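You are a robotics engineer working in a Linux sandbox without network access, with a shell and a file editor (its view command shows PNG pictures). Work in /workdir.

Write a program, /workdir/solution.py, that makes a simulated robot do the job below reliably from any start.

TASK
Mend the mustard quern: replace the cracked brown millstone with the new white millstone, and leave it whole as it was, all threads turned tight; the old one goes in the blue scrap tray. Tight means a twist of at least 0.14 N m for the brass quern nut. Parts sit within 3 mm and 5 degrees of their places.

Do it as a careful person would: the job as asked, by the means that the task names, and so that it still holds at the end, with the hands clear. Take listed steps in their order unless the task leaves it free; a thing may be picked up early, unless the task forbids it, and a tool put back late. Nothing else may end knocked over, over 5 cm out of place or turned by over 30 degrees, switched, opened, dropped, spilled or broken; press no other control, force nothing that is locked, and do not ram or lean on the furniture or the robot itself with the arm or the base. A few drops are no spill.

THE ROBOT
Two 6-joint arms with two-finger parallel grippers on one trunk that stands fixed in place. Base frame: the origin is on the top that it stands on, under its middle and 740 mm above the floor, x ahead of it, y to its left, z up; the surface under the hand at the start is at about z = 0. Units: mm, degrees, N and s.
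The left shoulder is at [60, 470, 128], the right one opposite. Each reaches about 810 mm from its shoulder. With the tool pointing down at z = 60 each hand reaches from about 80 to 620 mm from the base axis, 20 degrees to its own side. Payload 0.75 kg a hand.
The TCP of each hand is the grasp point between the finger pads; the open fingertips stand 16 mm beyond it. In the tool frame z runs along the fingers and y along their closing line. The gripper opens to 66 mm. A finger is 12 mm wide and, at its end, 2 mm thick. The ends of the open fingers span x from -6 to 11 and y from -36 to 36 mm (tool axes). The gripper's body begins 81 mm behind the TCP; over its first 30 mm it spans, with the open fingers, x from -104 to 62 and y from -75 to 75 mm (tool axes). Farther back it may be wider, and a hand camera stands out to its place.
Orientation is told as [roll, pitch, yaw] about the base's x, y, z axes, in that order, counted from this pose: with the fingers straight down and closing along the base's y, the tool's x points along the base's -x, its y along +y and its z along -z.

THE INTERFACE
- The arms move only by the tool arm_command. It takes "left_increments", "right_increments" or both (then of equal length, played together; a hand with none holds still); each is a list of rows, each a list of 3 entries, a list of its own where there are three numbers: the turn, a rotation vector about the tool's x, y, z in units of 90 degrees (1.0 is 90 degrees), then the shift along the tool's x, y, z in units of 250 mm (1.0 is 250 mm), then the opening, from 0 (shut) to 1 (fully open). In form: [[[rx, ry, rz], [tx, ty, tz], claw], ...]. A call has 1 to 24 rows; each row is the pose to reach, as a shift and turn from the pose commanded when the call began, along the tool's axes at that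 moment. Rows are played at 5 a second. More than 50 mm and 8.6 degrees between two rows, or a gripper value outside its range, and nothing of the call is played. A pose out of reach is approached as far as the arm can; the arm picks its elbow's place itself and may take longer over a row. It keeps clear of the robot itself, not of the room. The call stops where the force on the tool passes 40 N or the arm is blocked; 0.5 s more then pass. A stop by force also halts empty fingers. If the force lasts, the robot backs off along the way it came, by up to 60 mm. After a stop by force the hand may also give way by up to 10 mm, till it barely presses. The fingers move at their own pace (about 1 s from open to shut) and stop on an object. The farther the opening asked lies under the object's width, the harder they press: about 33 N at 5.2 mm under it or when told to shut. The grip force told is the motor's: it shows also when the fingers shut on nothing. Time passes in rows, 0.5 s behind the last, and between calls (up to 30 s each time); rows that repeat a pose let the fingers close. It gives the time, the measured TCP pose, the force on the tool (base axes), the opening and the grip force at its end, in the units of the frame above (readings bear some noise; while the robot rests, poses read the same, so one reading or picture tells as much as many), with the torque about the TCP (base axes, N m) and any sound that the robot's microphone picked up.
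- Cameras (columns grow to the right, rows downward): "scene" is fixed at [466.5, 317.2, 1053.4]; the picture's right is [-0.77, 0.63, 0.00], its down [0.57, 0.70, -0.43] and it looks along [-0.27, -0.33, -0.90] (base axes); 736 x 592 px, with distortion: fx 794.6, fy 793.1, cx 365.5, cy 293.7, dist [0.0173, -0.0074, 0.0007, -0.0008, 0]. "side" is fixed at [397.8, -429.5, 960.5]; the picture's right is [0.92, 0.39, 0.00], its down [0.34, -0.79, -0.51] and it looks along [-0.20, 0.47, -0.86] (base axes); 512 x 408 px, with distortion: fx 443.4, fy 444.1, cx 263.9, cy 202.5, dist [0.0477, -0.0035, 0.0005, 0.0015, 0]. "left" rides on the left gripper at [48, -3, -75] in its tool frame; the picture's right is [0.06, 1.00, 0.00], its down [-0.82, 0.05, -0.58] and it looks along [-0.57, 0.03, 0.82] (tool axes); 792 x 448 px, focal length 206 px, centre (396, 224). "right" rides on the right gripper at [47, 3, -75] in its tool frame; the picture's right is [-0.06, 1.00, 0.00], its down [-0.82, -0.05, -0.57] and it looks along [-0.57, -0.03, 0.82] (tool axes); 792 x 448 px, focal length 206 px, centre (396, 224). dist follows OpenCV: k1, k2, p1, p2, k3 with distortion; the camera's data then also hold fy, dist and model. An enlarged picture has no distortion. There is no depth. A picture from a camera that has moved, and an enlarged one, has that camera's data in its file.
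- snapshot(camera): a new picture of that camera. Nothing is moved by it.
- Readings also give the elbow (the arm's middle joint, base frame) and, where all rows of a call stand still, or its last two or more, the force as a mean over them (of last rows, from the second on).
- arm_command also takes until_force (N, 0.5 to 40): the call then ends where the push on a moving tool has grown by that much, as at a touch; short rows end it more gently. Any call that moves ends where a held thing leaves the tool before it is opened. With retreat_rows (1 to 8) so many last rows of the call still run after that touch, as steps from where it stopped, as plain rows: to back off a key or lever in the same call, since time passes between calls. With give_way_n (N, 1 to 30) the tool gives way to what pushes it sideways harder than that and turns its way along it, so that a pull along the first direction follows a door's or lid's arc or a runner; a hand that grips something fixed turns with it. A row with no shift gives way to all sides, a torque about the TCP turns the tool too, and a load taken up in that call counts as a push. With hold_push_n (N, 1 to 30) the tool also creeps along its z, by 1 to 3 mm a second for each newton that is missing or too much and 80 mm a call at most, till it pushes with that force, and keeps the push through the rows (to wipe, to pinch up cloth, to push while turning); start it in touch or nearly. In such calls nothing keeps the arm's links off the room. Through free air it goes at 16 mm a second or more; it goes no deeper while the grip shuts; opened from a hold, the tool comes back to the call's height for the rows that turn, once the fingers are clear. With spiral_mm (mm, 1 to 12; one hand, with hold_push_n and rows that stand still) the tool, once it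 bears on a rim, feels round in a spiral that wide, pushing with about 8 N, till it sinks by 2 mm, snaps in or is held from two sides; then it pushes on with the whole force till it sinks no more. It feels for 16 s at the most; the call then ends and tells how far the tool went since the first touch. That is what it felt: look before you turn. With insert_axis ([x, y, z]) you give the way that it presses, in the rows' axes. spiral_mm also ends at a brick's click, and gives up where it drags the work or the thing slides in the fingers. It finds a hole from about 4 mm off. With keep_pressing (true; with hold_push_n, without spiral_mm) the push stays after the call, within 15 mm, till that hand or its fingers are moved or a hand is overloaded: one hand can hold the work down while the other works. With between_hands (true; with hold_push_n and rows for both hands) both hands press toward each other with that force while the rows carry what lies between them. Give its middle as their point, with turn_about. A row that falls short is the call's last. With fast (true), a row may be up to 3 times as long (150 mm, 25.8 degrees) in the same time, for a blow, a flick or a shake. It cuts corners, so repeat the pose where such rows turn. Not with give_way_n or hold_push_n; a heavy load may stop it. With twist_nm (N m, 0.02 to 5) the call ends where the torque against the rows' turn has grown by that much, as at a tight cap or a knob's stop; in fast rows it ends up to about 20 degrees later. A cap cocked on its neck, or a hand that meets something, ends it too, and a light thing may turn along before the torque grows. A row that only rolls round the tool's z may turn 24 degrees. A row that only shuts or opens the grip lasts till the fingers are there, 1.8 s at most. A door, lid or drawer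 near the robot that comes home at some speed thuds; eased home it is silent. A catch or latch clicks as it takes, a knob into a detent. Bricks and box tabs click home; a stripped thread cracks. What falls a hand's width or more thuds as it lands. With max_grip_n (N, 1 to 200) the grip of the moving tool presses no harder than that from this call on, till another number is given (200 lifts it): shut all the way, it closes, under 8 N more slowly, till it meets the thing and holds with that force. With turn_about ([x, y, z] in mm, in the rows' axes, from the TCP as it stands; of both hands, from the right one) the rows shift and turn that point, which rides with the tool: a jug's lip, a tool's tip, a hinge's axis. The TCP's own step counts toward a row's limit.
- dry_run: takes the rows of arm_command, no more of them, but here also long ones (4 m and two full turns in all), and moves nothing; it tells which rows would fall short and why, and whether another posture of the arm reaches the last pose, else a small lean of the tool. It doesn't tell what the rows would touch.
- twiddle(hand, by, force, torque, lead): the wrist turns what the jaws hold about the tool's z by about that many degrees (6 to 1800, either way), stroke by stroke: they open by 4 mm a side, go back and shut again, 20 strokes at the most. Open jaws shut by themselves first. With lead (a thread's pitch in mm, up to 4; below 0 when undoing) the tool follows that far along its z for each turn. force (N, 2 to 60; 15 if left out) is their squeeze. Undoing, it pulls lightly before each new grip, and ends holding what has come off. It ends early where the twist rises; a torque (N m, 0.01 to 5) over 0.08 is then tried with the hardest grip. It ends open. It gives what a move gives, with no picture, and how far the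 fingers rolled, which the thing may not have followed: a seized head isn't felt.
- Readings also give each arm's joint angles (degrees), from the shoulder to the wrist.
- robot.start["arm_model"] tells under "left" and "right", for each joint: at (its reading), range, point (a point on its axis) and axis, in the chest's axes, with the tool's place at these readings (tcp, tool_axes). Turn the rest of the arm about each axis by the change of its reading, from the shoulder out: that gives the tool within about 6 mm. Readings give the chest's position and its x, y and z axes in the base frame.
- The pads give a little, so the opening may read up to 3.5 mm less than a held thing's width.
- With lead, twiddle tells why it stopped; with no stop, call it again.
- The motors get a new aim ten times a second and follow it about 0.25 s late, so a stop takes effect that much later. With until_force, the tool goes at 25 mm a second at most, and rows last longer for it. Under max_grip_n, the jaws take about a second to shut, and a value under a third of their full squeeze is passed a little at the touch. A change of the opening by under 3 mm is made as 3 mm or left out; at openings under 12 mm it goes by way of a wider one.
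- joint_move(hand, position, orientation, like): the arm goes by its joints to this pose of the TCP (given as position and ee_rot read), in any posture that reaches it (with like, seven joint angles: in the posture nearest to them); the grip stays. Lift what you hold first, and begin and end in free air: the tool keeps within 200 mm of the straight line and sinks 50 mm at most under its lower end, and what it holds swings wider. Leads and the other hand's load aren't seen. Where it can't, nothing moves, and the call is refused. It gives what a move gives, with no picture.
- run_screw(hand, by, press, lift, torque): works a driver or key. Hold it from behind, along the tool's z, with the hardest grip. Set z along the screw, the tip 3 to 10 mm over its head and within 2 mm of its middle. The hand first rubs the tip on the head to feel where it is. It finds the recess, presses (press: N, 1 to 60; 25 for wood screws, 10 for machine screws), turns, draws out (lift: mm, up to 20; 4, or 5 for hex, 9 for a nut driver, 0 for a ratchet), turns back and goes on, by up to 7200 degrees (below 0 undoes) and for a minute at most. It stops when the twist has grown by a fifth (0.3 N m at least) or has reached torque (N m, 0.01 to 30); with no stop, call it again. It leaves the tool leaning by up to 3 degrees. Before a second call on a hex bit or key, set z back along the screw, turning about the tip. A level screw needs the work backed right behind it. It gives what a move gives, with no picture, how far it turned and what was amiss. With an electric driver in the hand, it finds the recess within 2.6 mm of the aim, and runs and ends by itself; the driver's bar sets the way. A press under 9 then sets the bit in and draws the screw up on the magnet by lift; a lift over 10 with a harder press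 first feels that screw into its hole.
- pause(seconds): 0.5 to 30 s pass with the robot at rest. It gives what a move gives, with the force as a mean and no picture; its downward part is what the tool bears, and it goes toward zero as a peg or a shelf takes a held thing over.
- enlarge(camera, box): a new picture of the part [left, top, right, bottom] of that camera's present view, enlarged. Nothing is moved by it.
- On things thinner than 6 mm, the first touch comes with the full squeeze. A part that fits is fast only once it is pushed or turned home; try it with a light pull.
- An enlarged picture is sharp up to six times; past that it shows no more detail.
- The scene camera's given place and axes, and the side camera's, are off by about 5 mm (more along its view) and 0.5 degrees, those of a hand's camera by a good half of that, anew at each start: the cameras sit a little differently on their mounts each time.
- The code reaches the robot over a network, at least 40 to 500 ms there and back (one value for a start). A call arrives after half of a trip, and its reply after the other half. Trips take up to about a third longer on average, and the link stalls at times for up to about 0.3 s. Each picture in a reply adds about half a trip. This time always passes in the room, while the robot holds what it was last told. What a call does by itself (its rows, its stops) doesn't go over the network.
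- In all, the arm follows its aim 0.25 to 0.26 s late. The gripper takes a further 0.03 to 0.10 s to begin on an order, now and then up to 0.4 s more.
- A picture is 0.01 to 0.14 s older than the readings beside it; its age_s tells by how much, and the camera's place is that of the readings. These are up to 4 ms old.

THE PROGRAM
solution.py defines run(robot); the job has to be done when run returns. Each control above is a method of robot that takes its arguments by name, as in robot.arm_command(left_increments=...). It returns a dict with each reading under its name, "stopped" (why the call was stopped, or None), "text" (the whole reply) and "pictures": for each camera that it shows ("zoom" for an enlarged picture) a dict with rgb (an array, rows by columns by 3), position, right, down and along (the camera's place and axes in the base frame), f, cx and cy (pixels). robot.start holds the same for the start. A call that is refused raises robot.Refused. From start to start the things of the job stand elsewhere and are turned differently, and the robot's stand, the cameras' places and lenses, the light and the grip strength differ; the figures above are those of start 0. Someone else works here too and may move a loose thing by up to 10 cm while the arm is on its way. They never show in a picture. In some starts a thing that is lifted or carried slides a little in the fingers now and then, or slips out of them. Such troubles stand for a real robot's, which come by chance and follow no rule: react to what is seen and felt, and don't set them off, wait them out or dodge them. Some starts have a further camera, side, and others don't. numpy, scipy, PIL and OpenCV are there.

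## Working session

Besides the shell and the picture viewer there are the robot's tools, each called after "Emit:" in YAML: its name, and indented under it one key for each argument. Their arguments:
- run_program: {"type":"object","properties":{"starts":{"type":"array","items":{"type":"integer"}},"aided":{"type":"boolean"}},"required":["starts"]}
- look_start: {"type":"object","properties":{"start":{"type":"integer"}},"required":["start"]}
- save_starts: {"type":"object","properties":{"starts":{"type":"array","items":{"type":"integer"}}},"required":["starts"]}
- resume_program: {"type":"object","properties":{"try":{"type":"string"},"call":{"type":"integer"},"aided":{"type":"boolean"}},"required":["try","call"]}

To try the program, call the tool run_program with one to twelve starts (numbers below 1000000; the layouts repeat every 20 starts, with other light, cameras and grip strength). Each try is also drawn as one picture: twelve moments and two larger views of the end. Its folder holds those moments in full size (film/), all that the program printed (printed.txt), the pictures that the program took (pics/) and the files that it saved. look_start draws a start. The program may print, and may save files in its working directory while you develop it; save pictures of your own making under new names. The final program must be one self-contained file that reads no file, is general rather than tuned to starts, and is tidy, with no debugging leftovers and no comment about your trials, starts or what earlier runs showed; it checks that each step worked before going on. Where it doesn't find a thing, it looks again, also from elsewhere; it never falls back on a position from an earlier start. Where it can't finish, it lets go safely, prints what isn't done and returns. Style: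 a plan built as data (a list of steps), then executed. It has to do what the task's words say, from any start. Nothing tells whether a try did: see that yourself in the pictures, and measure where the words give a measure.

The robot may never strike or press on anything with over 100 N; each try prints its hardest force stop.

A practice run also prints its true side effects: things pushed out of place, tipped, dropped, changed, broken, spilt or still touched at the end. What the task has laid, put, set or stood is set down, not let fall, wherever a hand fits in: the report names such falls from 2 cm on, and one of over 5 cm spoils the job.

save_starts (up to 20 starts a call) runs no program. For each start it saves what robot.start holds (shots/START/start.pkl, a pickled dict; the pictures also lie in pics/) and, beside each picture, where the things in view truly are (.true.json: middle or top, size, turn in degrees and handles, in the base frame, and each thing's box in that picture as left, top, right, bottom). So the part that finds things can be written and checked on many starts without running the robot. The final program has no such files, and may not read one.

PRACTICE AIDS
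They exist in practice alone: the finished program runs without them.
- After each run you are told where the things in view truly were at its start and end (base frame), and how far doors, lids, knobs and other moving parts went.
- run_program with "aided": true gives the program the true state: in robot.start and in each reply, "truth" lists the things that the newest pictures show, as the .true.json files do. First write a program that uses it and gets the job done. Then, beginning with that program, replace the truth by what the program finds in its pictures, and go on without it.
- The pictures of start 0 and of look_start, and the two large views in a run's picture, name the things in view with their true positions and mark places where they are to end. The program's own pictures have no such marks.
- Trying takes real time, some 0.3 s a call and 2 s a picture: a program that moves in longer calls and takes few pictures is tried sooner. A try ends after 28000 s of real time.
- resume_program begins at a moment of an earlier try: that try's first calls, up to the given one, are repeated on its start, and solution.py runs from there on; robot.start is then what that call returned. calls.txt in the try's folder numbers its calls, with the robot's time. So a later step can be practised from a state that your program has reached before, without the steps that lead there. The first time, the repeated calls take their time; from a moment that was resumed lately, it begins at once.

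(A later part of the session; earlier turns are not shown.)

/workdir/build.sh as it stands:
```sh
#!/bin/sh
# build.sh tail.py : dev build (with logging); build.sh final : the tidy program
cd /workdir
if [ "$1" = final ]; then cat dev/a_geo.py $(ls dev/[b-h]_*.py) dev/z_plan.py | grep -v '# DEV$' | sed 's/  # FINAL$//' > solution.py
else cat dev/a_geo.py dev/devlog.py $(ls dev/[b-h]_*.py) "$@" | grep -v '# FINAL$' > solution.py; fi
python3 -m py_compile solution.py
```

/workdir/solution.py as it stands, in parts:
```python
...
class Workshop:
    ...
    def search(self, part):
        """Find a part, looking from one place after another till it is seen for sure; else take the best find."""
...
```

```bash
cd /workdir && for s in 471 51; do L=runs/085_start$s/log.txt; n=$(grep -n "##### start the nut" $L | cut -d: -f1); echo == $s; sed -n "$n,+70p" $L | grep -v "  view\|  spot\|route" | cut -c1-200 | sed '/STATE/q' | tail -n +9; done
```

```text
== 471
    settle 679.1 [0.96 0.05 0.1 ] [ 0.18 -0.1   0.25] F [ 3.6  2.6 -0.3] b [-0.34 -0.08 -0.18  0.38  0.37 -0.03]
  reach brass nut [ 420.62 -220.38    1.64] 0.88
gripped 681.6 tool [ 419.09 -220.85   20.49] w 26.4 32.5 F [ 0.4 -0.5 -0.5] [0.02, -0.12, 0.01] 
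  TRUTH NEW 268,-80,69 y-91 t0 | COV 269,-79,73 y-90 t0 | WHL 268,-81,122 y-89 t0 | NUT 406,-213,7 y-125 t0 | OLD 229,-239,25 y-119 t0 |
    held 684.0 z 31 true-est [-15.   8.  -1.] tilt 0 0 w 26.4
  look right news [ 1.8  -0.46 -0.19 -0.02  0.57  0.09] 8.0 [87.    0.98  0.38  0.66] rest [ 0.37 -0.4   0.08] [-0.03  0.01  0.06]
  in hand brass nut [ 1.61 -0.25 18.82] [0.65 0.23 0.  ] 0.98
    held 691.0 z 153 true-est [-15.   8.  -1.] tilt 1 0 w 26.4
  look right news [ 0.07 -0.36 -0.2   0.03  0.03  0.04] 1.17 [216.     0.96   0.42   0.6 ] rest [-0.02 -0.23 -0.16] [0.01 0.01 0.04]
  in hand brass nut [ 1.52 -0.24 18.81] [-0.06  0.48 -0.  ] 0.98
    held 694.8 z 147 true-est [-15.   7.  -1.] tilt 1 0 w 26.4
    held 697.2 z 142 true-est [-14.   8.  -2.] tilt 1 0 w 26.4
    settle 697.2 [-0.2  -0.16  0.68] [-0.04 -0.05 -0.19] F [0.9 1.5 0.1] b [-0.54  0.11 -0.38  0.37  0.18 -0.3 ]
over 697.2 tool [279.66 -87.26 160.4 ] w 26.4 32.8 F [0.9 1.5 0.1] [-0.07, 0.0, 0.03] 
  TRUTH NEW 268,-80,69 y-91 t0 | COV 269,-79,73 y-90 t0 | WHL 268,-81,122 y-89 t0 | NUT 267,-80,147 y-135 t1 | OLD 229,-239,25 y-119 t0 |
    held 699.2 z 135 true-est [-14.   7.  -1.] tilt 0 0 w 26.7
  STOP 699.2 tool [280.76 -87.06 154.2 ] w 26.7 33.0 F [-1.  -1.9 -3.4] [0.22, -0.12, -0.03] stopped in row 6 (right hand): the force on the tool passed its limit at 40 N (the readings are from after 
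lowered 134.5 699.2 tool [280.76 -87.06 154.2 ] w 26.7 33.0 F [-1.  -1.9 -3.4] [0.22, -0.12, -0.03] stopped in row 6 (right hand): the force on the tool passed its limit at 40 N (the readings are from
  TRUTH NEW 268,-80,69 y-91 t0 | COV 269,-79,73 y-90 t0 | WHL 268,-81,122 y-89 t0 | NUT 268,-80,141 y-136 t0 | OLD 229,-239,25 y-119 t0 |
    held 705.0 z 135 true-est [-13.   7.  -2.] tilt 0 2 w 26.4
    held 707.3 z 135 true-est [-13.   7.  -2.] tilt 0 2 w 26.4
    held 708.7 z 137 true-est [-13.   6.  -4.] tilt 0 2 w 25.1
pulled 1.8 708.7 tool [281.99 -87.15 155.72] w 25.1 33.3 F [  0.1   1.4 -18.2] [0.27, -0.18, 0.02]  stops so far: 1, the hardest at 40 N
  TRUTH WHL 268,-81,122 y-89 t0 | NUT 268,-80,140 y18 t0 |
    held 709.9 z 137 true-est [-13.   6.  -4.] tilt 0 2 w 25.1
    held 711.9 z 137 true-est [-13.   6.  -4.] tilt 0 2 w 36.0
  TRUTH NEW 268,-80,69 y-91 t0 | COV 269,-79,73 y-90 t0 | WHL 268,-81,122 y-89 t0 | NUT 268,-80,140 y18 t0 | OLD 229,-239,25 y-119 t0 |
== STATE 11 call 287
== 51
    settle 537.6 [-1.39 -1.57 -0.55] [-0.23  0.17 -0.45] F [-1.8 -1.2 -0.5] b [ 0.06 -0.21  0.27  0.27 -0.31 -0.09]
    settle 539.0 [-1.09 -0.27 -1.44] [0.17 0.07 0.16] F [ 1.3 -0.1 -0.2] b [ 0.08 -0.19  0.07  0.16 -0.11  0.06]
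  reach brass nut [ 421.65 -219.1     1.66] 0.93
gripped 540.7 tool [ 420.77 -217.23   18.96] w 26.4 31.8 F [0.6 0.3 0.4] [0.05, 0.06, -0.02]  stops so far: 1, the hardest at 44 N
  TRUTH NEW 268,-81,69 y-90 t0 | COV 269,-79,73 y-90 t0 | WHL 269,-81,122 y-90 t0 | NUT 416,-225,7 y-124 t0 | OLD 231,-241,25 y-120 t0 |
    held 542.8 z 32 true-est [-6. -6. -2.] tilt 0 0 w 26.4
  look right news [-0.02  0.05  0.24 -0.1  -0.03 -0.19] 3.75 [97.    0.96  0.42  0.6 ] rest [ 0.26 -0.14  0.03] [-0.06 -0.03 -0.12]
  in hand brass nut [ 2.41  0.73 17.26] [ 0.79 -0.71 -0.  ] 0.98
    held 549.2 z 159 true-est [-6. -6. -3.] tilt 1 0 w 26.4
    held 550.6 z 153 true-est [-5. -6. -3.] tilt 1 0 w 26.4
  look right news [ 0.01  0.11  0.14 -0.08 -0.07 -0.  ] 1.3 [249.     0.97   0.4    0.68] rest [ 0.13 -0.02  0.06] [-0.07 -0.05 -0.  ]
  in hand brass nut [ 2.31  0.82 17.32] [ 0.45 -0.01 -0.  ] 0.99
    held 553.2 z 148 true-est [-5. -6. -3.] tilt 1 0 w 26.4
    held 555.3 z 142 true-est [-5. -6. -3.] tilt 1 0 w 26.4
    settle 555.3 [ 1.32  0.96 -0.27] [ 0.06  0.02 -0.03] F [2.  2.8 0.7] b [ 0.01 -0.32  0.21  0.17 -0.21  0.1 ]
    held 556.7 z 143 true-est [-5. -6. -3.] tilt 1 0 w 26.4
    settle 556.7 [0.31 0.06 0.43] [0.16 0.   0.07] F [-0.9 -2.3 -2.5] b [ 0.05 -0.29  0.2   0.13 -0.16  0.17]
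over 556.7 tool [269.87 -70.7  159.81] w 26.4 31.9 F [-0.9 -2.3 -2.5] [0.1, -0.12, 0.01]  stops so far: 1, the hardest at 44 N
  TRUTH NEW 268,-81,69 y-90 t0 | COV 269,-79,73 y-90 t0 | WHL 269,-81,122 y-90 t0 | NUT 267,-78,147 y-43 t1 | OLD 231,-241,25 y-120 t0 |
    held 559.6 z 139 true-est [-6. -6. -3.] tilt 1 1 w 26.4
  look right news [ 0.06  0.11  0.22 -0.08 -0.07 -0.  ] 1.6 [212.     0.96   0.34   0.7 ] rest [ 0.15 -0.01  0.13] [-0.07 -0.05 -0.  ]
  in hand brass nut [ 2.42  0.86 17.1 ] [-0.23  0.62  0.  ] 0.99
lowered 137.2 559.6 tool [270.86 -67.66 156.37] w 26.4 32.2 F [0.8 0.5 3.9] [0.03, -0.02, 0.0]  stops so far: 1, the hardest at 44 N
  TRUTH NEW 268,-81,69 y-90 t0 | COV 269,-79,73 y-90 t0 | WHL 269,-81,122 y-90 t0 | NUT 268,-76,143 y-42 t1 | OLD 231,-241,25 y-120 t0 |
    held 563.5 z 138 true-est [-6. -6. -3.] tilt 3 0 w 25.8
  STOP 563.5 tool [270.7  -72.89 154.98] w 25.8 31.8 F [ 0.6 -0.8 -1.7] [0.1, -0.01, 0.01] stopped in row 13 (right hand): the force on the tool passed its limit at 40 N (the readings are from after t
    held 566.1 z 137 true-est [-6. -6. -3.] tilt 0 0 w 25.5
lowered 134.7 566.1 tool [270.91 -72.59 153.78] w 25.5 32.0 F [-2.9 -4.2  8. ] [-0.1, -0.15, -0.18]  stops so far: 2, the hardest at 44 N
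  TRUTH NEW 268,-81,69 y-90 t0 | COV 269,-79,73 y-90 t0 | WHL 269,-81,122 y-90 t0 | NUT 268,-80,141 y-37 t0 | OLD 231,-241,25 y-120 t0 |
    held 571.5 z 136 true-est [-3. -8. -3.] tilt 0 4 w 25.1
    held 573.6 z 135 true-est [-4. -9. -2.] tilt 0 3 w 25.1
    held 574.6 z 135 true-est [-3. -9. -2.] tilt 0 3 w 25.1
pulled 0.2 574.6 tool [272.33 -73.39 152.16] w 25.1 31.8 F [  1.3   2.2 -10.8] [0.17, -0.14, 0.02]  stops so far: 2, the hardest at 44 N
  TRUTH WHL 269,-81,122 y-90 t0 | NUT 268,-80,140 y109 t0 |
    held 575.5 z 135 true-est [-3. -9. -2.] tilt 0 3 w 25.1
    held 577.4 z 135 true-est [-4. -9. -2.] tilt 0 3 w 35.9
  TRUTH NEW 268,-81,69 y-90 t0 | COV 269,-79,73 y-90 t0 | WHL 269,-81,122 y-90 t0 | NUT 268,-80,140 y109 t0 | OLD 231,-241,25 y-120 t0 |
== STATE 11 call 285
```

```bash
cd /workdir && ./build.sh final && awk 'length>120 {print FILENAME": "FNR": "length}' solution.py; grep -n "DEV\|FINAL\|log(\|truth\|keep_view\|pickle\|open(\|tell(" solution.py; python3 -m pyflakes solution.py 2>/dev/null; wc -l solution.py; sed -n 1,32p solution.py; grep -n "#" solution.py | grep -v "# ------" | head; cp solution.py dev/candidate_v6.py.txt
```

```text
159:    logs = np.log(rgb + 6.0)
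205:        light = np.log(view.rgb @ np.float32([0.3, 0.45, 0.25]) + 5)
979:        light = np.log((rgb[..., 1] + 6) / (colour[1] + 6))
2274 solution.py
"""Replace the cracked millstone of the mustard quern.

The scene camera maps the table's grain and finds the things on it. The hand cameras locate
themselves on that map, which calibrates the arms, and measure every part before it is gripped
and again in the fingers. The job itself is the list that make_plan() returns.
"""
from contextlib import suppress
from functools import lru_cache
from itertools import accumulate, product

import cv2
import numpy as np
from scipy.optimize import least_squares
from scipy.spatial import cKDTree
from scipy.spatial.transform import Rotation

# ---------------------------------------------------------------- geometry

X, Y, Z = np.eye(3)
DOWN = np.diag([-1.0, 1.0, -1.0])
norm = np.linalg.norm


def turn(vector):
    """Rotation matrix of a rotation vector in degrees."""
    return cv2.Rodrigues(np.radians(np.asarray(vector, float)))[0]


def turn_of(matrix):
    """Rotation vector in degrees of a rotation matrix or a pose."""
    return Rotation.from_matrix(matrix[:3, :3]).as_rotvec(degrees=True)

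767:    # ---- readings
793:    # ---- pictures
837:    # ---- motion
1484:    # ---- what is where
1529:    # ---- looking
1679:    # ---- getting about
1725:    # ---- picking up
1858:    # ---- putting down
1949:    # ---- the spindle
2048:    # ---- the steps of the plan
```

Emit:
run_program:
  starts: [477,478,479,480,481,482,483,484,485,486,487,488]

```text
start 477: the program ran to its end; ended at 703 s after 318 calls; force stops 1, the hardest at 40 N; side effects: none; picture: runs/086_start477/film.png
truly, at the start (base frame, mm): new white millstone middle [123.0, -280.0, 21.0], turned 55.0 degrees; yellow stone cover middle [132.0, -20.0, 73.0], turned 90.0 degrees; red hand wheel middle [132.0, -19.0, 122.0], turned 90.0 degrees; brass quern nut middle [132.0, -20.0, 133.0], turned 90.0 degrees; cracked brown millstone middle [132.0, -20.0, 69.0], turned 90.0 degrees; quern scrap top [67.0, 224.0, 4.0], turned 68.0 degrees; blue scrap tray middle [67.0, 224.0, 15.0], turned 68.0 degrees
truly, at the end (base frame, mm): new white millstone middle [132.0, -21.0, 69.0], turned 28.0 degrees; yellow stone cover middle [132.0, -20.0, 73.0], turned 90.0 degrees; red hand wheel middle [132.0, -19.0, 122.0], turned 90.0 degrees; brass quern nut middle [132.0, -20.0, 133.0], turned 5.0 degrees; cracked brown millstone middle [65.0, 221.0, 25.0], turned 29.0 degrees; quern scrap top [67.0, 224.0, 4.0], turned 68.0 degrees
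The quern is mended.

start 478: the program ran to its end; ended at 955 s after 362 calls; force stops 0; side effects: none; picture: runs/086_start478/film.png
truly, at the start (base frame, mm): new white millstone middle [278.0, 152.0, 21.0], turned -147.0 degrees; yellow stone cover middle [268.0, -80.0, 73.0], turned -90.0 degrees; red hand wheel middle [268.0, -81.0, 122.0], turned -90.0 degrees; brass quern nut middle [268.0, -80.0, 133.0], turned -90.0 degrees; cracked brown millstone middle [268.0, -80.0, 69.0], turned -90.0 degrees; quern scrap top [142.0, -258.0, 4.0], turned -99.0 degrees; blue scrap tray middle [142.0, -258.0, 15.0], turned -99.0 degrees; quern leaflet middle [510.0, 34.0, 133.0], turned -76.0 degrees
truly, at the end (base frame, mm): new white millstone middle [268.0, -80.0, 69.0], turned -150.0 degrees; yellow stone cover middle [268.0, -79.0, 73.0], turned -90.0 degrees; red hand wheel middle [268.0, -81.0, 122.0], turned -91.0 degrees; brass quern nut middle [268.0, -80.0, 133.0], turned 148.0 degrees; cracked brown millstone middle [143.0, -258.0, 25.0], turned -91.0 degrees; quern scrap top [142.0, -258.0, 4.0], turned -99.0 degrees; blue scrap tray middle [142.0, -258.0, 15.0], turned -99.0 degrees
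put the hand wheel back: the hand wheel slipped out of the fingers
The quern is mended.

start 479: the program ran to its end; ended at 741 s after 337 calls; force stops 0; side effects: none; picture: runs/086_start479/film.png
truly, at the start (base frame, mm): new white millstone middle [137.0, 125.0, 21.0], turned -80.0 degrees; yellow stone cover middle [268.0, 20.0, 73.0], turned -90.0 degrees; red hand wheel middle [268.0, 19.0, 122.0], turned -90.0 degrees; brass quern nut middle [268.0, 20.0, 133.0], turned -90.0 degrees; cracked brown millstone middle [268.0, 20.0, 69.0], turned -90.0 degrees; quern scrap top [231.0, -174.0, 4.0], turned -111.0 degrees; blue scrap tray middle [231.0, -174.0, 15.0], turned -111.0 degrees; quern leaflet middle [570.0, 64.0, 133.0], turned -110.0 degrees
truly, at the end (base frame, mm): new white millstone middle [268.0, 19.0, 69.0], turned -31.0 degrees; yellow stone cover middle [268.0, 19.0, 73.0], turned -90.0 degrees; red hand wheel middle [268.0, 18.0, 122.0], turned -90.0 degrees; brass quern nut middle [268.0, 20.0, 133.0], turned 89.0 degrees; cracked brown millstone middle [233.0, -171.0, 25.0], turned -89.0 degrees; quern scrap top [232.0, -173.0, 4.0], turned -111.0 degrees; blue scrap tray middle [232.0, -173.0, 15.0], turned -111.0 degrees
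unscrew the nut: the brass nut slipped out of the fingers
The quern is mended.

start 480: the program ran to its end; ended at 638 s after 296 calls; force stops 0; side effects: none; picture: runs/086_start480/film.png
truly, at the start (base frame, mm): new white millstone middle [147.0, -279.0, 21.0], turned 156.0 degrees; yellow stone cover middle [182.0, -70.0, 73.0], turned 90.0 degrees; red hand wheel middle [182.0, -69.0, 122.0], turned 90.0 degrees; brass quern nut middle [182.0, -70.0, 133.0], turned 90.0 degrees; cracked brown millstone middle [182.0, -70.0, 69.0], turned 90.0 degrees; quern scrap top [233.0, 105.0, 4.0], turned 60.0 degrees
truly, at the end (base frame, mm): new white millstone middle [181.0, -70.0, 69.0], turned 150.0 degrees; yellow stone cover middle [182.0, -71.0, 73.0], turned 90.0 degrees; red hand wheel middle [182.0, -70.0, 122.0], turned 91.0 degrees; brass quern nut middle [182.0, -70.0, 133.0], turned 141.0 degrees; cracked brown millstone middle [234.0, 104.0, 25.0], turned 120.0 degrees; quern scrap top [234.0, 105.0, 4.0], turned 60.0 degrees
The quern is mended.

start 481: the program ran to its end; ended at 782 s after 339 calls; force stops 0; side effects: none; picture: runs/086_start481/film.png
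truly, at the start (base frame, mm): new white millstone middle [349.0, 152.0, 21.0], turned -33.0 degrees; yellow stone cover middle [268.0, -80.0, 73.0], turned -90.0 degrees; red hand wheel middle [268.0, -81.0, 122.0], turned -90.0 degrees; brass quern nut middle [268.0, -80.0, 133.0], turned -90.0 degrees; cracked brown millstone middle [268.0, -80.0, 69.0], turned -90.0 degrees; quern scrap top [312.0, -268.0, 4.0], turned -67.0 degrees; blue scrap tray middle [312.0, -268.0, 15.0], turned -67.0 degrees; quern leaflet middle [579.0, -53.0, 133.0], turned -99.0 degrees
truly, at the end (base frame, mm): new white millstone middle [267.0, -80.0, 69.0], turned -30.0 degrees; yellow stone cover middle [268.0, -79.0, 73.0], turned -90.0 degrees; red hand wheel middle [268.0, -81.0, 122.0], turned -91.0 degrees; brass quern nut middle [268.0, -80.0, 133.0], turned -29.0 degrees; cracked brown millstone middle [311.0, -268.0, 25.0], turned -121.0 degrees; quern scrap top [312.0, -267.0, 4.0], turned -67.0 degrees; blue scrap tray middle [312.0, -267.0, 15.0], turned -67.0 degrees
put the white millstone on: the white millstone slipped out of the fingers
The quern is mended.

start 482: the program ran to its end; ended at 681 s after 294 calls; force stops 0; side effects: none; picture: runs/086_start482/film.png
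truly, at the start (base frame, mm): new white millstone middle [290.0, 202.0, 21.0], turned -172.0 degrees; yellow stone cover middle [218.0, 70.0, 73.0], turned -90.0 degrees; red hand wheel middle [218.0, 69.0, 122.0], turned -90.0 degrees; brass quern nut middle [218.0, 70.0, 133.0], turned -90.0 degrees; cracked brown millstone middle [218.0, 70.0, 69.0], turned -90.0 degrees; quern scrap top [185.0, -180.0, 4.0], turned -110.0 degrees; quern leaflet middle [483.0, 87.0, 133.0], turned -88.0 degrees; blue scrap tray middle [185.0, -180.0, 15.0], turned -110.0 degrees
truly, at the end (base frame, mm): new white millstone middle [218.0, 70.0, 69.0], turned -149.0 degrees; yellow stone cover middle [218.0, 70.0, 73.0], turned -90.0 degrees; red hand wheel middle [218.0, 68.0, 122.0], turned -90.0 degrees; brass quern nut middle [218.0, 70.0, 133.0], turned -20.0 degrees; cracked brown millstone middle [185.0, -179.0, 25.0], turned -89.0 degrees; quern scrap top [185.0, -179.0, 4.0], turned -110.0 degrees; blue scrap tray middle [185.0, -179.0, 15.0], turned -110.0 degrees; quern leaflet middle [483.0, 87.0, 133.0], turned -88.0 degrees
The quern is mended.

start 483: the program ran to its end; ended at 894 s after 376 calls; force stops 0; side effects: none; picture: runs/086_start483/film.png
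truly, at the start (base frame, mm): new white millstone middle [218.0, 174.0, 21.0], turned 178.0 degrees; yellow stone cover middle [168.0, 20.0, 73.0], turned -90.0 degrees; red hand wheel middle [168.0, 19.0, 122.0], turned -90.0 degrees; brass quern nut middle [168.0, 20.0, 133.0], turned -90.0 degrees; cracked brown millstone middle [168.0, 20.0, 69.0], turned -90.0 degrees; quern scrap top [197.0, -165.0, 4.0], turned -77.0 degrees; quern leaflet middle [444.0, -103.0, 133.0], turned -88.0 degrees; blue scrap tray middle [197.0, -165.0, 15.0], turned -77.0 degrees
truly, at the end (base frame, mm): new white millstone middle [168.0, 21.0, 69.0], turned 151.0 degrees; yellow stone cover middle [167.0, 19.0, 73.0], turned -90.0 degrees; red hand wheel middle [168.0, 19.0, 122.0], turned -89.0 degrees; brass quern nut middle [168.0, 20.0, 133.0], turned 55.0 degrees; cracked brown millstone middle [199.0, -163.0, 25.0], turned -120.0 degrees; quern scrap top [197.0, -165.0, 4.0], turned -77.0 degrees; quern leaflet middle [444.0, -103.0, 133.0], turned -88.0 degrees; blue scrap tray middle [197.0, -165.0, 15.0], turned -77.0 degrees
put the hand wheel back: the hand wheel slipped out of the fingers
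The quern is mended.

start 484: the program ran to its end; ended at 608 s after 280 calls; force stops 1, the hardest at 40 N; side effects: none; picture: runs/086_start484/film.png
truly, at the start (base frame, mm): new white millstone middle [35.0, -167.0, 21.0], turned 101.0 degrees; yellow stone cover middle [182.0, -70.0, 73.0], turned 90.0 degrees; red hand wheel middle [182.0, -69.0, 122.0], turned 90.0 degrees; brass quern nut middle [182.0, -70.0, 133.0], turned 90.0 degrees; cracked brown millstone middle [182.0, -70.0, 69.0], turned 90.0 degrees; quern scrap top [248.0, 138.0, 4.0], turned 91.0 degrees
truly, at the end (base frame, mm): new white millstone middle [182.0, -70.0, 69.0], turned 92.0 degrees; yellow stone cover middle [183.0, -71.0, 73.0], turned 90.0 degrees; red hand wheel middle [182.0, -69.0, 122.0], turned 91.0 degrees; brass quern nut middle [182.0, -70.0, 133.0], turned 144.0 degrees; cracked brown millstone middle [248.0, 137.0, 25.0], turned 120.0 degrees; quern scrap top [248.0, 137.0, 4.0], turned 91.0 degrees; blue scrap tray middle [248.0, 137.0, 15.0], turned 91.0 degrees
The quern is mended.

start 485: the program ran to its end; ended at 610 s after 301 calls; force stops 0; side effects: none; picture: runs/086_start485/film.png
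truly, at the start (base frame, mm): new white millstone middle [7.0, -184.0, 21.0], turned 152.0 degrees; yellow stone cover middle [132.0, -20.0, 73.0], turned 90.0 degrees; red hand wheel middle [132.0, -19.0, 122.0], turned 90.0 degrees; brass quern nut middle [132.0, -20.0, 133.0], turned 90.0 degrees; cracked brown millstone middle [132.0, -20.0, 69.0], turned 90.0 degrees; quern scrap top [246.0, 202.0, 4.0], turned 95.0 degrees; blue scrap tray middle [246.0, 202.0, 15.0], turned 95.0 degrees
truly, at the end (base frame, mm): new white millstone middle [132.0, -21.0, 69.0], turned 89.0 degrees; yellow stone cover middle [132.0, -20.0, 73.0], turned 89.0 degrees; red hand wheel middle [132.0, -19.0, 122.0], turned 90.0 degrees; brass quern nut middle [132.0, -20.0, 133.0], turned 95.0 degrees; cracked brown millstone middle [247.0, 202.0, 25.0], turned 60.0 degrees; quern scrap top [246.0, 202.0, 4.0], turned 95.0 degrees; blue scrap tray middle [246.0, 202.0, 15.0], turned 95.0 degrees
The quern is mended.

start 486: the program ran to its end; ended at 701 s after 321 calls; force stops 0; side effects: none; picture: runs/086_start486/film.png
truly, at the start (base frame, mm): new white millstone middle [126.0, -197.0, 21.0], turned 79.0 degrees; yellow stone cover middle [132.0, 30.0, 73.0], turned 90.0 degrees; red hand wheel middle [132.0, 31.0, 122.0], turned 90.0 degrees; brass quern nut middle [132.0, 30.0, 133.0], turned 90.0 degrees; quern scrap top [83.0, 235.0, 4.0], turned 87.0 degrees; blue scrap tray middle [83.0, 235.0, 15.0], turned 87.0 degrees
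truly, at the end (base frame, mm): new white millstone middle [132.0, 30.0, 69.0], turned 29.0 degrees; yellow stone cover middle [131.0, 30.0, 73.0], turned 90.0 degrees; red hand wheel middle [132.0, 30.0, 122.0], turned 91.0 degrees; brass quern nut middle [132.0, 30.0, 133.0], turned -178.0 degrees; cracked brown millstone middle [84.0, 236.0, 25.0], turned 31.0 degrees; quern scrap top [83.0, 235.0, 4.0], turned 87.0 degrees; blue scrap tray middle [83.0, 235.0, 15.0], turned 87.0 degrees
The quern is mended.

start 487: the program ran to its end; ended at 682 s after 308 calls; force stops 0; side effects: none; picture: runs/086_start487/film.png
truly, at the start (base frame, mm): new white millstone middle [167.0, -207.0, 21.0], turned -41.0 degrees; yellow stone cover middle [132.0, 30.0, 73.0], turned 90.0 degrees; red hand wheel middle [132.0, 31.0, 122.0], turned 90.0 degrees; brass quern nut middle [132.0, 30.0, 133.0], turned 90.0 degrees; cracked brown millstone middle [132.0, 30.0, 69.0], turned 90.0 degrees; quern scrap top [72.0, 237.0, 4.0], turned 101.0 degrees; blue scrap tray middle [72.0, 237.0, 15.0], turned 101.0 degrees
truly, at the end (base frame, mm): new white millstone middle [132.0, 29.0, 69.0], turned -92.0 degrees; yellow stone cover middle [133.0, 29.0, 73.0], turned 90.0 degrees; red hand wheel middle [132.0, 31.0, 122.0], turned 90.0 degrees; brass quern nut middle [132.0, 30.0, 133.0], turned 131.0 degrees; cracked brown millstone middle [72.0, 237.0, 25.0], turned 30.0 degrees; quern scrap top [72.0, 237.0, 4.0], turned 101.0 degrees
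The quern is mended.

start 488: the program ran to its end; ended at 678 s after 309 calls; force stops 0; side effects: none; picture: runs/086_start488/film.png
truly, at the start (base frame, mm): new white millstone middle [308.0, 224.0, 21.0], turned -36.0 degrees; yellow stone cover middle [168.0, 20.0, 73.0], turned -90.0 degrees; red hand wheel middle [168.0, 19.0, 122.0], turned -90.0 degrees; brass quern nut middle [168.0, 20.0, 133.0], turned -90.0 degrees; cracked brown millstone middle [168.0, 20.0, 69.0], turned -90.0 degrees; quern scrap top [293.0, -185.0, 4.0], turned -76.0 degrees; blue scrap tray middle [293.0, -185.0, 15.0], turned -76.0 degrees; quern leaflet middle [536.0, -33.0, 133.0], turned -100.0 degrees
truly, at the end (base frame, mm): new white millstone middle [169.0, 20.0, 69.0], turned -31.0 degrees; yellow stone cover middle [168.0, 19.0, 73.0], turned -90.0 degrees; red hand wheel middle [168.0, 19.0, 122.0], turned -90.0 degrees; brass quern nut middle [168.0, 20.0, 133.0], turned -80.0 degrees; cracked brown millstone middle [295.0, -184.0, 25.0], turned -121.0 degrees; quern scrap top [293.0, -185.0, 4.0], turned -76.0 degrees; blue scrap tray middle [293.0, -185.0, 15.0], turned -76.0 degrees
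The quern is mended.
```

```bash
cd /workdir && cp solution.py dev/fallback_v6.py.txt
grep -h "  nip" runs/081_*/log.txt runs/085_*/log.txt | python3 -c "
import sys,re
v=[max(map(float,re.search(r'\[(.*)\]',l)[1].split())) for l in sys.stdin]
print(len(v),sorted(v))"; ls runs/086_start478 runs/086_start478/film | head -40
```

```text
14 [0.25, 0.25, 0.26, 0.26, 0.26, 0.27, 0.27, 0.28, 0.3, 0.31, 0.32, 0.32, 0.35, 0.42]
runs/086_start478:
calls.txt
film
film.png
pics
printed.txt
solution.py

runs/086_start478/film:
00_0s.png
01_47s.png
02_98s.png
03_141s.png
04_190s.png
05_290s.png
06_372s.png
07_530s.png
08_609s.png
09_671s.png
10_836s.png
11_955s.png
```

View /workdir/runs/086_start478/film.png

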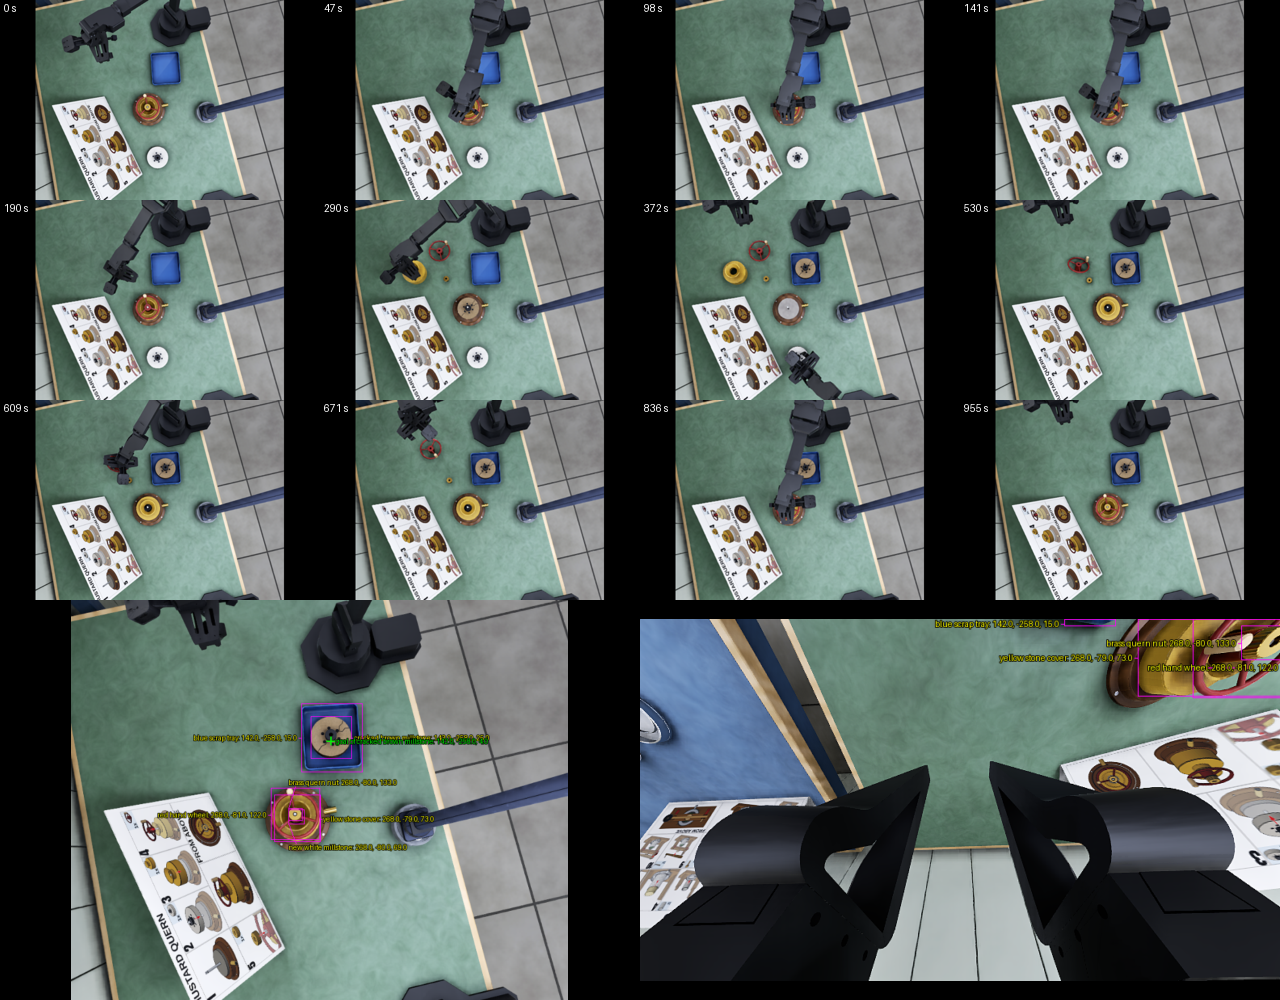

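Emit:
run_program:
  starts: [489,490,491,492,493,494,495,496,497,498,499,500]

```text
start 489: the program ran to its end; ended at 1090 s after 459 calls; force stops 0; side effects: none; picture: runs/087_start489/film.png
truly, at the start (base frame, mm): new white millstone middle [255.0, 183.0, 21.0], turned -106.0 degrees; yellow stone cover middle [218.0, -30.0, 73.0], turned -90.0 degrees; red hand wheel middle [218.0, -31.0, 122.0], turned -90.0 degrees; brass quern nut middle [218.0, -30.0, 133.0], turned -90.0 degrees; cracked brown millstone middle [218.0, -30.0, 69.0], turned -90.0 degrees; quern scrap top [243.0, -224.0, 4.0], turned -109.0 degrees; blue scrap tray middle [243.0, -224.0, 15.0], turned -109.0 degrees; quern leaflet middle [529.0, -40.0, 133.0], turned -70.0 degrees
truly, at the end (base frame, mm): new white millstone middle [218.0, -30.0, 69.0], turned -90.0 degrees; yellow stone cover middle [217.0, -29.0, 73.0], turned -90.0 degrees; red hand wheel middle [218.0, -30.0, 122.0], turned -90.0 degrees; brass quern nut middle [218.0, -30.0, 133.0], turned 57.0 degrees; cracked brown millstone middle [242.0, -223.0, 25.0], turned -90.0 degrees; quern scrap top [243.0, -224.0, 4.0], turned -109.0 degrees; blue scrap tray middle [243.0, -224.0, 15.0], turned -109.0 degrees
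lay the nut aside: the brass nut slipped out of the fingers
start the nut on its thread: the thread did not take the nut
The quern is mended.

start 490: the program ran to its end; ended at 652 s after 306 calls; force stops 0; side effects: none; picture: runs/087_start490/film.png
truly, at the start (base frame, mm): new white millstone middle [164.0, 179.0, 21.0], turned 97.0 degrees; yellow stone cover middle [268.0, 20.0, 73.0], turned -90.0 degrees; red hand wheel middle [268.0, 19.0, 122.0], turned -90.0 degrees; brass quern nut middle [268.0, 20.0, 133.0], turned -90.0 degrees; cracked brown millstone middle [268.0, 20.0, 69.0], turned -90.0 degrees; quern scrap top [278.0, -178.0, 4.0], turned -91.0 degrees; blue scrap tray middle [278.0, -178.0, 15.0], turned -91.0 degrees; quern leaflet middle [526.0, 138.0, 133.0], turned -102.0 degrees
truly, at the end (base frame, mm): new white millstone middle [268.0, 20.0, 69.0], turned -30.0 degrees; yellow stone cover middle [267.0, 20.0, 73.0], turned -90.0 degrees; red hand wheel middle [268.0, 18.0, 122.0], turned -89.0 degrees; brass quern nut middle [268.0, 20.0, 133.0], turned -27.0 degrees; cracked brown millstone middle [278.0, -176.0, 25.0], turned -89.0 degrees; quern scrap top [278.0, -177.0, 4.0], turned -91.0 degrees; quern leaflet middle [526.0, 138.0, 133.0], turned -102.0 degrees; blue scrap tray middle [278.0, -177.0, 15.0], turned -91.0 degrees
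The quern is mended.

start 491: the program ran to its end; ended at 701 s after 308 calls; force stops 0; side effects: none; picture: runs/087_start491/film.png
truly, at the start (base frame, mm): new white millstone middle [212.0, 221.0, 21.0], turned -50.0 degrees; yellow stone cover middle [268.0, -80.0, 73.0], turned -90.0 degrees; red hand wheel middle [268.0, -81.0, 122.0], turned -90.0 degrees; brass quern nut middle [268.0, -80.0, 133.0], turned -90.0 degrees; cracked brown millstone middle [268.0, -80.0, 69.0], turned -90.0 degrees; quern scrap top [230.0, -239.0, 4.0], turned -95.0 degrees; blue scrap tray middle [230.0, -239.0, 15.0], turned -95.0 degrees; quern leaflet middle [565.0, -31.0, 133.0], turned -76.0 degrees
truly, at the end (base frame, mm): new white millstone middle [268.0, -80.0, 69.0], turned -90.0 degrees; yellow stone cover middle [269.0, -78.0, 73.0], turned -90.0 degrees; red hand wheel middle [268.0, -81.0, 122.0], turned -89.0 degrees; brass quern nut middle [268.0, -80.0, 133.0], turned -35.0 degrees; cracked brown millstone middle [229.0, -239.0, 25.0], turned -120.0 degrees; quern scrap top [230.0, -239.0, 4.0], turned -95.0 degrees; blue scrap tray middle [230.0, -239.0, 15.0], turned -95.0 degrees
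The quern is mended.

start 492: the program ran to its end; ended at 622 s after 299 calls; force stops 0; side effects: none; picture: runs/087_start492/film.png
truly, at the start (base frame, mm): new white millstone middle [72.0, -245.0, 21.0], turned 3.0 degrees; yellow stone cover middle [182.0, 30.0, 73.0], turned 90.0 degrees; red hand wheel middle [182.0, 31.0, 122.0], turned 90.0 degrees; brass quern nut middle [182.0, 30.0, 133.0], turned 90.0 degrees; cracked brown millstone middle [182.0, 30.0, 69.0], turned 90.0 degrees; quern scrap top [217.0, 269.0, 4.0], turned 122.0 degrees; blue scrap tray middle [217.0, 269.0, 15.0], turned 122.0 degrees
truly, at the end (base frame, mm): new white millstone middle [182.0, 30.0, 69.0], turned -30.0 degrees; yellow stone cover middle [182.0, 29.0, 73.0], turned 90.0 degrees; red hand wheel middle [182.0, 31.0, 122.0], turned 89.0 degrees; brass quern nut middle [182.0, 30.0, 133.0], turned 121.0 degrees; cracked brown millstone middle [217.0, 269.0, 25.0], turned 120.0 degrees; quern scrap top [217.0, 269.0, 4.0], turned 122.0 degrees; blue scrap tray middle [217.0, 269.0, 15.0], turned 122.0 degrees
The quern is mended.

start 493: the program ran to its end; ended at 693 s after 335 calls; force stops 0; side effects: none; picture: runs/087_start493/film.png
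truly, at the start (base frame, mm): new white millstone middle [306.0, -140.0, 21.0], turned -83.0 degrees; yellow stone cover middle [132.0, 30.0, 73.0], turned 90.0 degrees; red hand wheel middle [132.0, 31.0, 122.0], turned 90.0 degrees; brass quern nut middle [132.0, 30.0, 133.0], turned 90.0 degrees; cracked brown millstone middle [132.0, 30.0, 69.0], turned 90.0 degrees; quern scrap top [61.0, 244.0, 4.0], turned 62.0 degrees; blue scrap tray middle [61.0, 244.0, 15.0], turned 62.0 degrees
truly, at the end (base frame, mm): new white millstone middle [132.0, 29.0, 69.0], turned -151.0 degrees; yellow stone cover middle [133.0, 30.0, 73.0], turned 90.0 degrees; red hand wheel middle [132.0, 31.0, 122.0], turned 90.0 degrees; brass quern nut middle [132.0, 30.0, 133.0], turned 137.0 degrees; cracked brown millstone middle [62.0, 243.0, 25.0], turned 30.0 degrees; quern scrap top [62.0, 243.0, 4.0], turned 62.0 degrees
The quern is mended.

start 494: the program ran to its end; ended at 598 s after 294 calls; force stops 0; side effects: none; picture: runs/087_start494/film.png
truly, at the start (base frame, mm): new white millstone middle [254.0, 104.0, 21.0], turned 120.0 degrees; yellow stone cover middle [268.0, -80.0, 73.0], turned -90.0 degrees; red hand wheel middle [268.0, -81.0, 122.0], turned -90.0 degrees; brass quern nut middle [268.0, -80.0, 133.0], turned -90.0 degrees; cracked brown millstone middle [268.0, -80.0, 69.0], turned -90.0 degrees; quern scrap top [210.0, -274.0, 4.0], turned -95.0 degrees; blue scrap tray middle [210.0, -274.0, 15.0], turned -95.0 degrees; quern leaflet middle [540.0, 14.0, 133.0], turned -80.0 degrees
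truly, at the end (base frame, mm): new white millstone middle [268.0, -80.0, 69.0], turned 150.0 degrees; yellow stone cover middle [269.0, -80.0, 73.0], turned -90.0 degrees; red hand wheel middle [268.0, -81.0, 122.0], turned -89.0 degrees; brass quern nut middle [268.0, -80.0, 133.0], turned -31.0 degrees; cracked brown millstone middle [212.0, -272.0, 25.0], turned -90.0 degrees; quern scrap top [211.0, -273.0, 4.0], turned -95.0 degrees; blue scrap tray middle [211.0, -273.0, 15.0], turned -95.0 degrees
The quern is mended.

start 495: the program ran to its end; ended at 608 s after 308 calls; force stops 0; side effects: none; picture: runs/087_start495/film.png
truly, at the start (base frame, mm): new white millstone middle [249.0, 217.0, 21.0], turned 61.0 degrees; yellow stone cover middle [268.0, -80.0, 73.0], turned -90.0 degrees; red hand wheel middle [268.0, -81.0, 122.0], turned -90.0 degrees; brass quern nut middle [268.0, -80.0, 133.0], turned -90.0 degrees; cracked brown millstone middle [268.0, -80.0, 69.0], turned -90.0 degrees; quern scrap top [219.0, -262.0, 4.0], turned -70.0 degrees; blue scrap tray middle [219.0, -262.0, 15.0], turned -70.0 degrees; quern leaflet middle [504.0, -94.0, 133.0], turned -78.0 degrees
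truly, at the end (base frame, mm): new white millstone middle [268.0, -81.0, 69.0], turned 30.0 degrees; yellow stone cover middle [268.0, -80.0, 73.0], turned -90.0 degrees; red hand wheel middle [268.0, -81.0, 122.0], turned -90.0 degrees; brass quern nut middle [268.0, -80.0, 133.0], turned -103.0 degrees; cracked brown millstone middle [219.0, -259.0, 25.0], turned -120.0 degrees; quern scrap top [219.0, -261.0, 4.0], turned -70.0 degrees; blue scrap tray middle [219.0, -261.0, 15.0], turned -70.0 degrees
The quern is mended.

start 496: the program ran to its end; ended at 803 s after 330 calls; force stops 0; side effects: none; picture: runs/087_start496/film.png
truly, at the start (base frame, mm): new white millstone middle [102.0, -261.0, 21.0], turned -50.0 degrees; yellow stone cover middle [132.0, -20.0, 73.0], turned 90.0 degrees; red hand wheel middle [132.0, -19.0, 122.0], turned 90.0 degrees; brass quern nut middle [132.0, -20.0, 133.0], turned 90.0 degrees; cracked brown millstone middle [132.0, -20.0, 69.0], turned 90.0 degrees; quern scrap top [195.0, 169.0, 4.0], turned 123.0 degrees; blue scrap tray middle [195.0, 169.0, 15.0], turned 123.0 degrees
truly, at the end (base frame, mm): new white millstone middle [131.0, -20.0, 69.0], turned -91.0 degrees; yellow stone cover middle [133.0, -21.0, 73.0], turned 90.0 degrees; red hand wheel middle [132.0, -18.0, 122.0], turned 90.0 degrees; brass quern nut middle [132.0, -20.0, 133.0], turned 96.0 degrees; cracked brown millstone middle [195.0, 169.0, 25.0], turned 31.0 degrees; quern scrap top [195.0, 169.0, 4.0], turned 123.0 degrees; blue scrap tray middle [195.0, 169.0, 15.0], turned 123.0 degrees
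put the white millstone on: the white millstone does not sit as it should
The quern is mended.

start 497: the program ran to its end; ended at 973 s after 387 calls; force stops 0; side effects: none; picture: runs/087_start497/film.png
truly, at the start (base frame, mm): new white millstone middle [123.0, -280.0, 21.0], turned 55.0 degrees; yellow stone cover middle [132.0, -20.0, 73.0], turned 90.0 degrees; red hand wheel middle [132.0, -19.0, 122.0], turned 90.0 degrees; brass quern nut middle [132.0, -20.0, 133.0], turned 90.0 degrees; cracked brown millstone middle [132.0, -20.0, 69.0], turned 90.0 degrees; quern scrap top [67.0, 224.0, 4.0], turned 68.0 degrees; blue scrap tray middle [67.0, 224.0, 15.0], turned 68.0 degrees
truly, at the end (base frame, mm): new white millstone middle [132.0, -20.0, 69.0], turned -31.0 degrees; yellow stone cover middle [132.0, -20.0, 73.0], turned 90.0 degrees; red hand wheel middle [132.0, -19.0, 122.0], turned 91.0 degrees; brass quern nut middle [132.0, -20.0, 133.0], turned 3.0 degrees; cracked brown millstone middle [64.0, 223.0, 25.0], turned 22.0 degrees; quern scrap top [67.0, 224.0, 4.0], turned 68.0 degrees
lay the nut aside: the brass nut slipped out of the fingers
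put the white millstone on: the white millstone slipped out of the fingers
start the nut on its thread: the brass nut slipped out of the fingers
The quern is mended.

start 498: the program ran to its end; ended at 747 s after 328 calls; force stops 0; side effects: none; picture: runs/087_start498/film.png
truly, at the start (base frame, mm): new white millstone middle [278.0, 152.0, 21.0], turned -147.0 degrees; yellow stone cover middle [268.0, -80.0, 73.0], turned -90.0 degrees; red hand wheel middle [268.0, -81.0, 122.0], turned -90.0 degrees; brass quern nut middle [268.0, -80.0, 133.0], turned -90.0 degrees; cracked brown millstone middle [268.0, -80.0, 69.0], turned -90.0 degrees; quern scrap top [142.0, -258.0, 4.0], turned -99.0 degrees; blue scrap tray middle [142.0, -258.0, 15.0], turned -99.0 degrees; quern leaflet middle [510.0, 34.0, 133.0], turned -76.0 degrees
truly, at the end (base frame, mm): new white millstone middle [268.0, -80.0, 69.0], turned -150.0 degrees; yellow stone cover middle [268.0, -80.0, 73.0], turned -90.0 degrees; red hand wheel middle [268.0, -81.0, 122.0], turned -89.0 degrees; brass quern nut middle [268.0, -80.0, 133.0], turned -27.0 degrees; cracked brown millstone middle [143.0, -258.0, 25.0], turned -96.0 degrees; quern scrap top [142.0, -258.0, 4.0], turned -99.0 degrees; blue scrap tray middle [142.0, -258.0, 15.0], turned -99.0 degrees
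put the hand wheel back: the hand wheel slipped out of the fingers
The quern is mended.

start 499: the program ran to its end; ended at 682 s after 309 calls; force stops 0; side effects: none; picture: runs/087_start499/film.png
truly, at the start (base frame, mm): new white millstone middle [137.0, 125.0, 21.0], turned -80.0 degrees; yellow stone cover middle [268.0, 20.0, 73.0], turned -90.0 degrees; red hand wheel middle [268.0, 19.0, 122.0], turned -90.0 degrees; brass quern nut middle [268.0, 20.0, 133.0], turned -90.0 degrees; cracked brown millstone middle [268.0, 20.0, 69.0], turned -90.0 degrees; quern scrap top [231.0, -174.0, 4.0], turned -111.0 degrees; blue scrap tray middle [231.0, -174.0, 15.0], turned -111.0 degrees; quern leaflet middle [570.0, 64.0, 133.0], turned -110.0 degrees
truly, at the end (base frame, mm): new white millstone middle [267.0, 20.0, 69.0], turned -31.0 degrees; yellow stone cover middle [267.0, 20.0, 73.0], turned -90.0 degrees; red hand wheel middle [268.0, 19.0, 122.0], turned -90.0 degrees; brass quern nut middle [268.0, 20.0, 133.0], turned -22.0 degrees; cracked brown millstone middle [232.0, -174.0, 25.0], turned -90.0 degrees; quern scrap top [232.0, -174.0, 4.0], turned -111.0 degrees; blue scrap tray middle [232.0, -174.0, 15.0], turned -111.0 degrees
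The quern is mended.

start 500: the program ran to its end; ended at 727 s after 308 calls; force stops 0; side effects: none; picture: runs/087_start500/film.png
truly, at the start (base frame, mm): new white millstone middle [147.0, -279.0, 21.0], turned 156.0 degrees; yellow stone cover middle [182.0, -70.0, 73.0], turned 90.0 degrees; red hand wheel middle [182.0, -69.0, 122.0], turned 90.0 degrees; brass quern nut middle [182.0, -70.0, 133.0], turned 90.0 degrees; cracked brown millstone middle [182.0, -70.0, 69.0], turned 90.0 degrees; quern scrap top [233.0, 105.0, 4.0], turned 60.0 degrees
truly, at the end (base frame, mm): new white millstone middle [182.0, -69.0, 69.0], turned 150.0 degrees; yellow stone cover middle [182.0, -68.0, 73.0], turned 90.0 degrees; red hand wheel middle [182.0, -68.0, 122.0], turned 91.0 degrees; brass quern nut middle [182.0, -70.0, 133.0], turned 114.0 degrees; cracked brown millstone middle [233.0, 104.0, 25.0], turned 120.0 degrees; quern scrap top [233.0, 105.0, 4.0], turned 60.0 degrees
The quern is mended.
```

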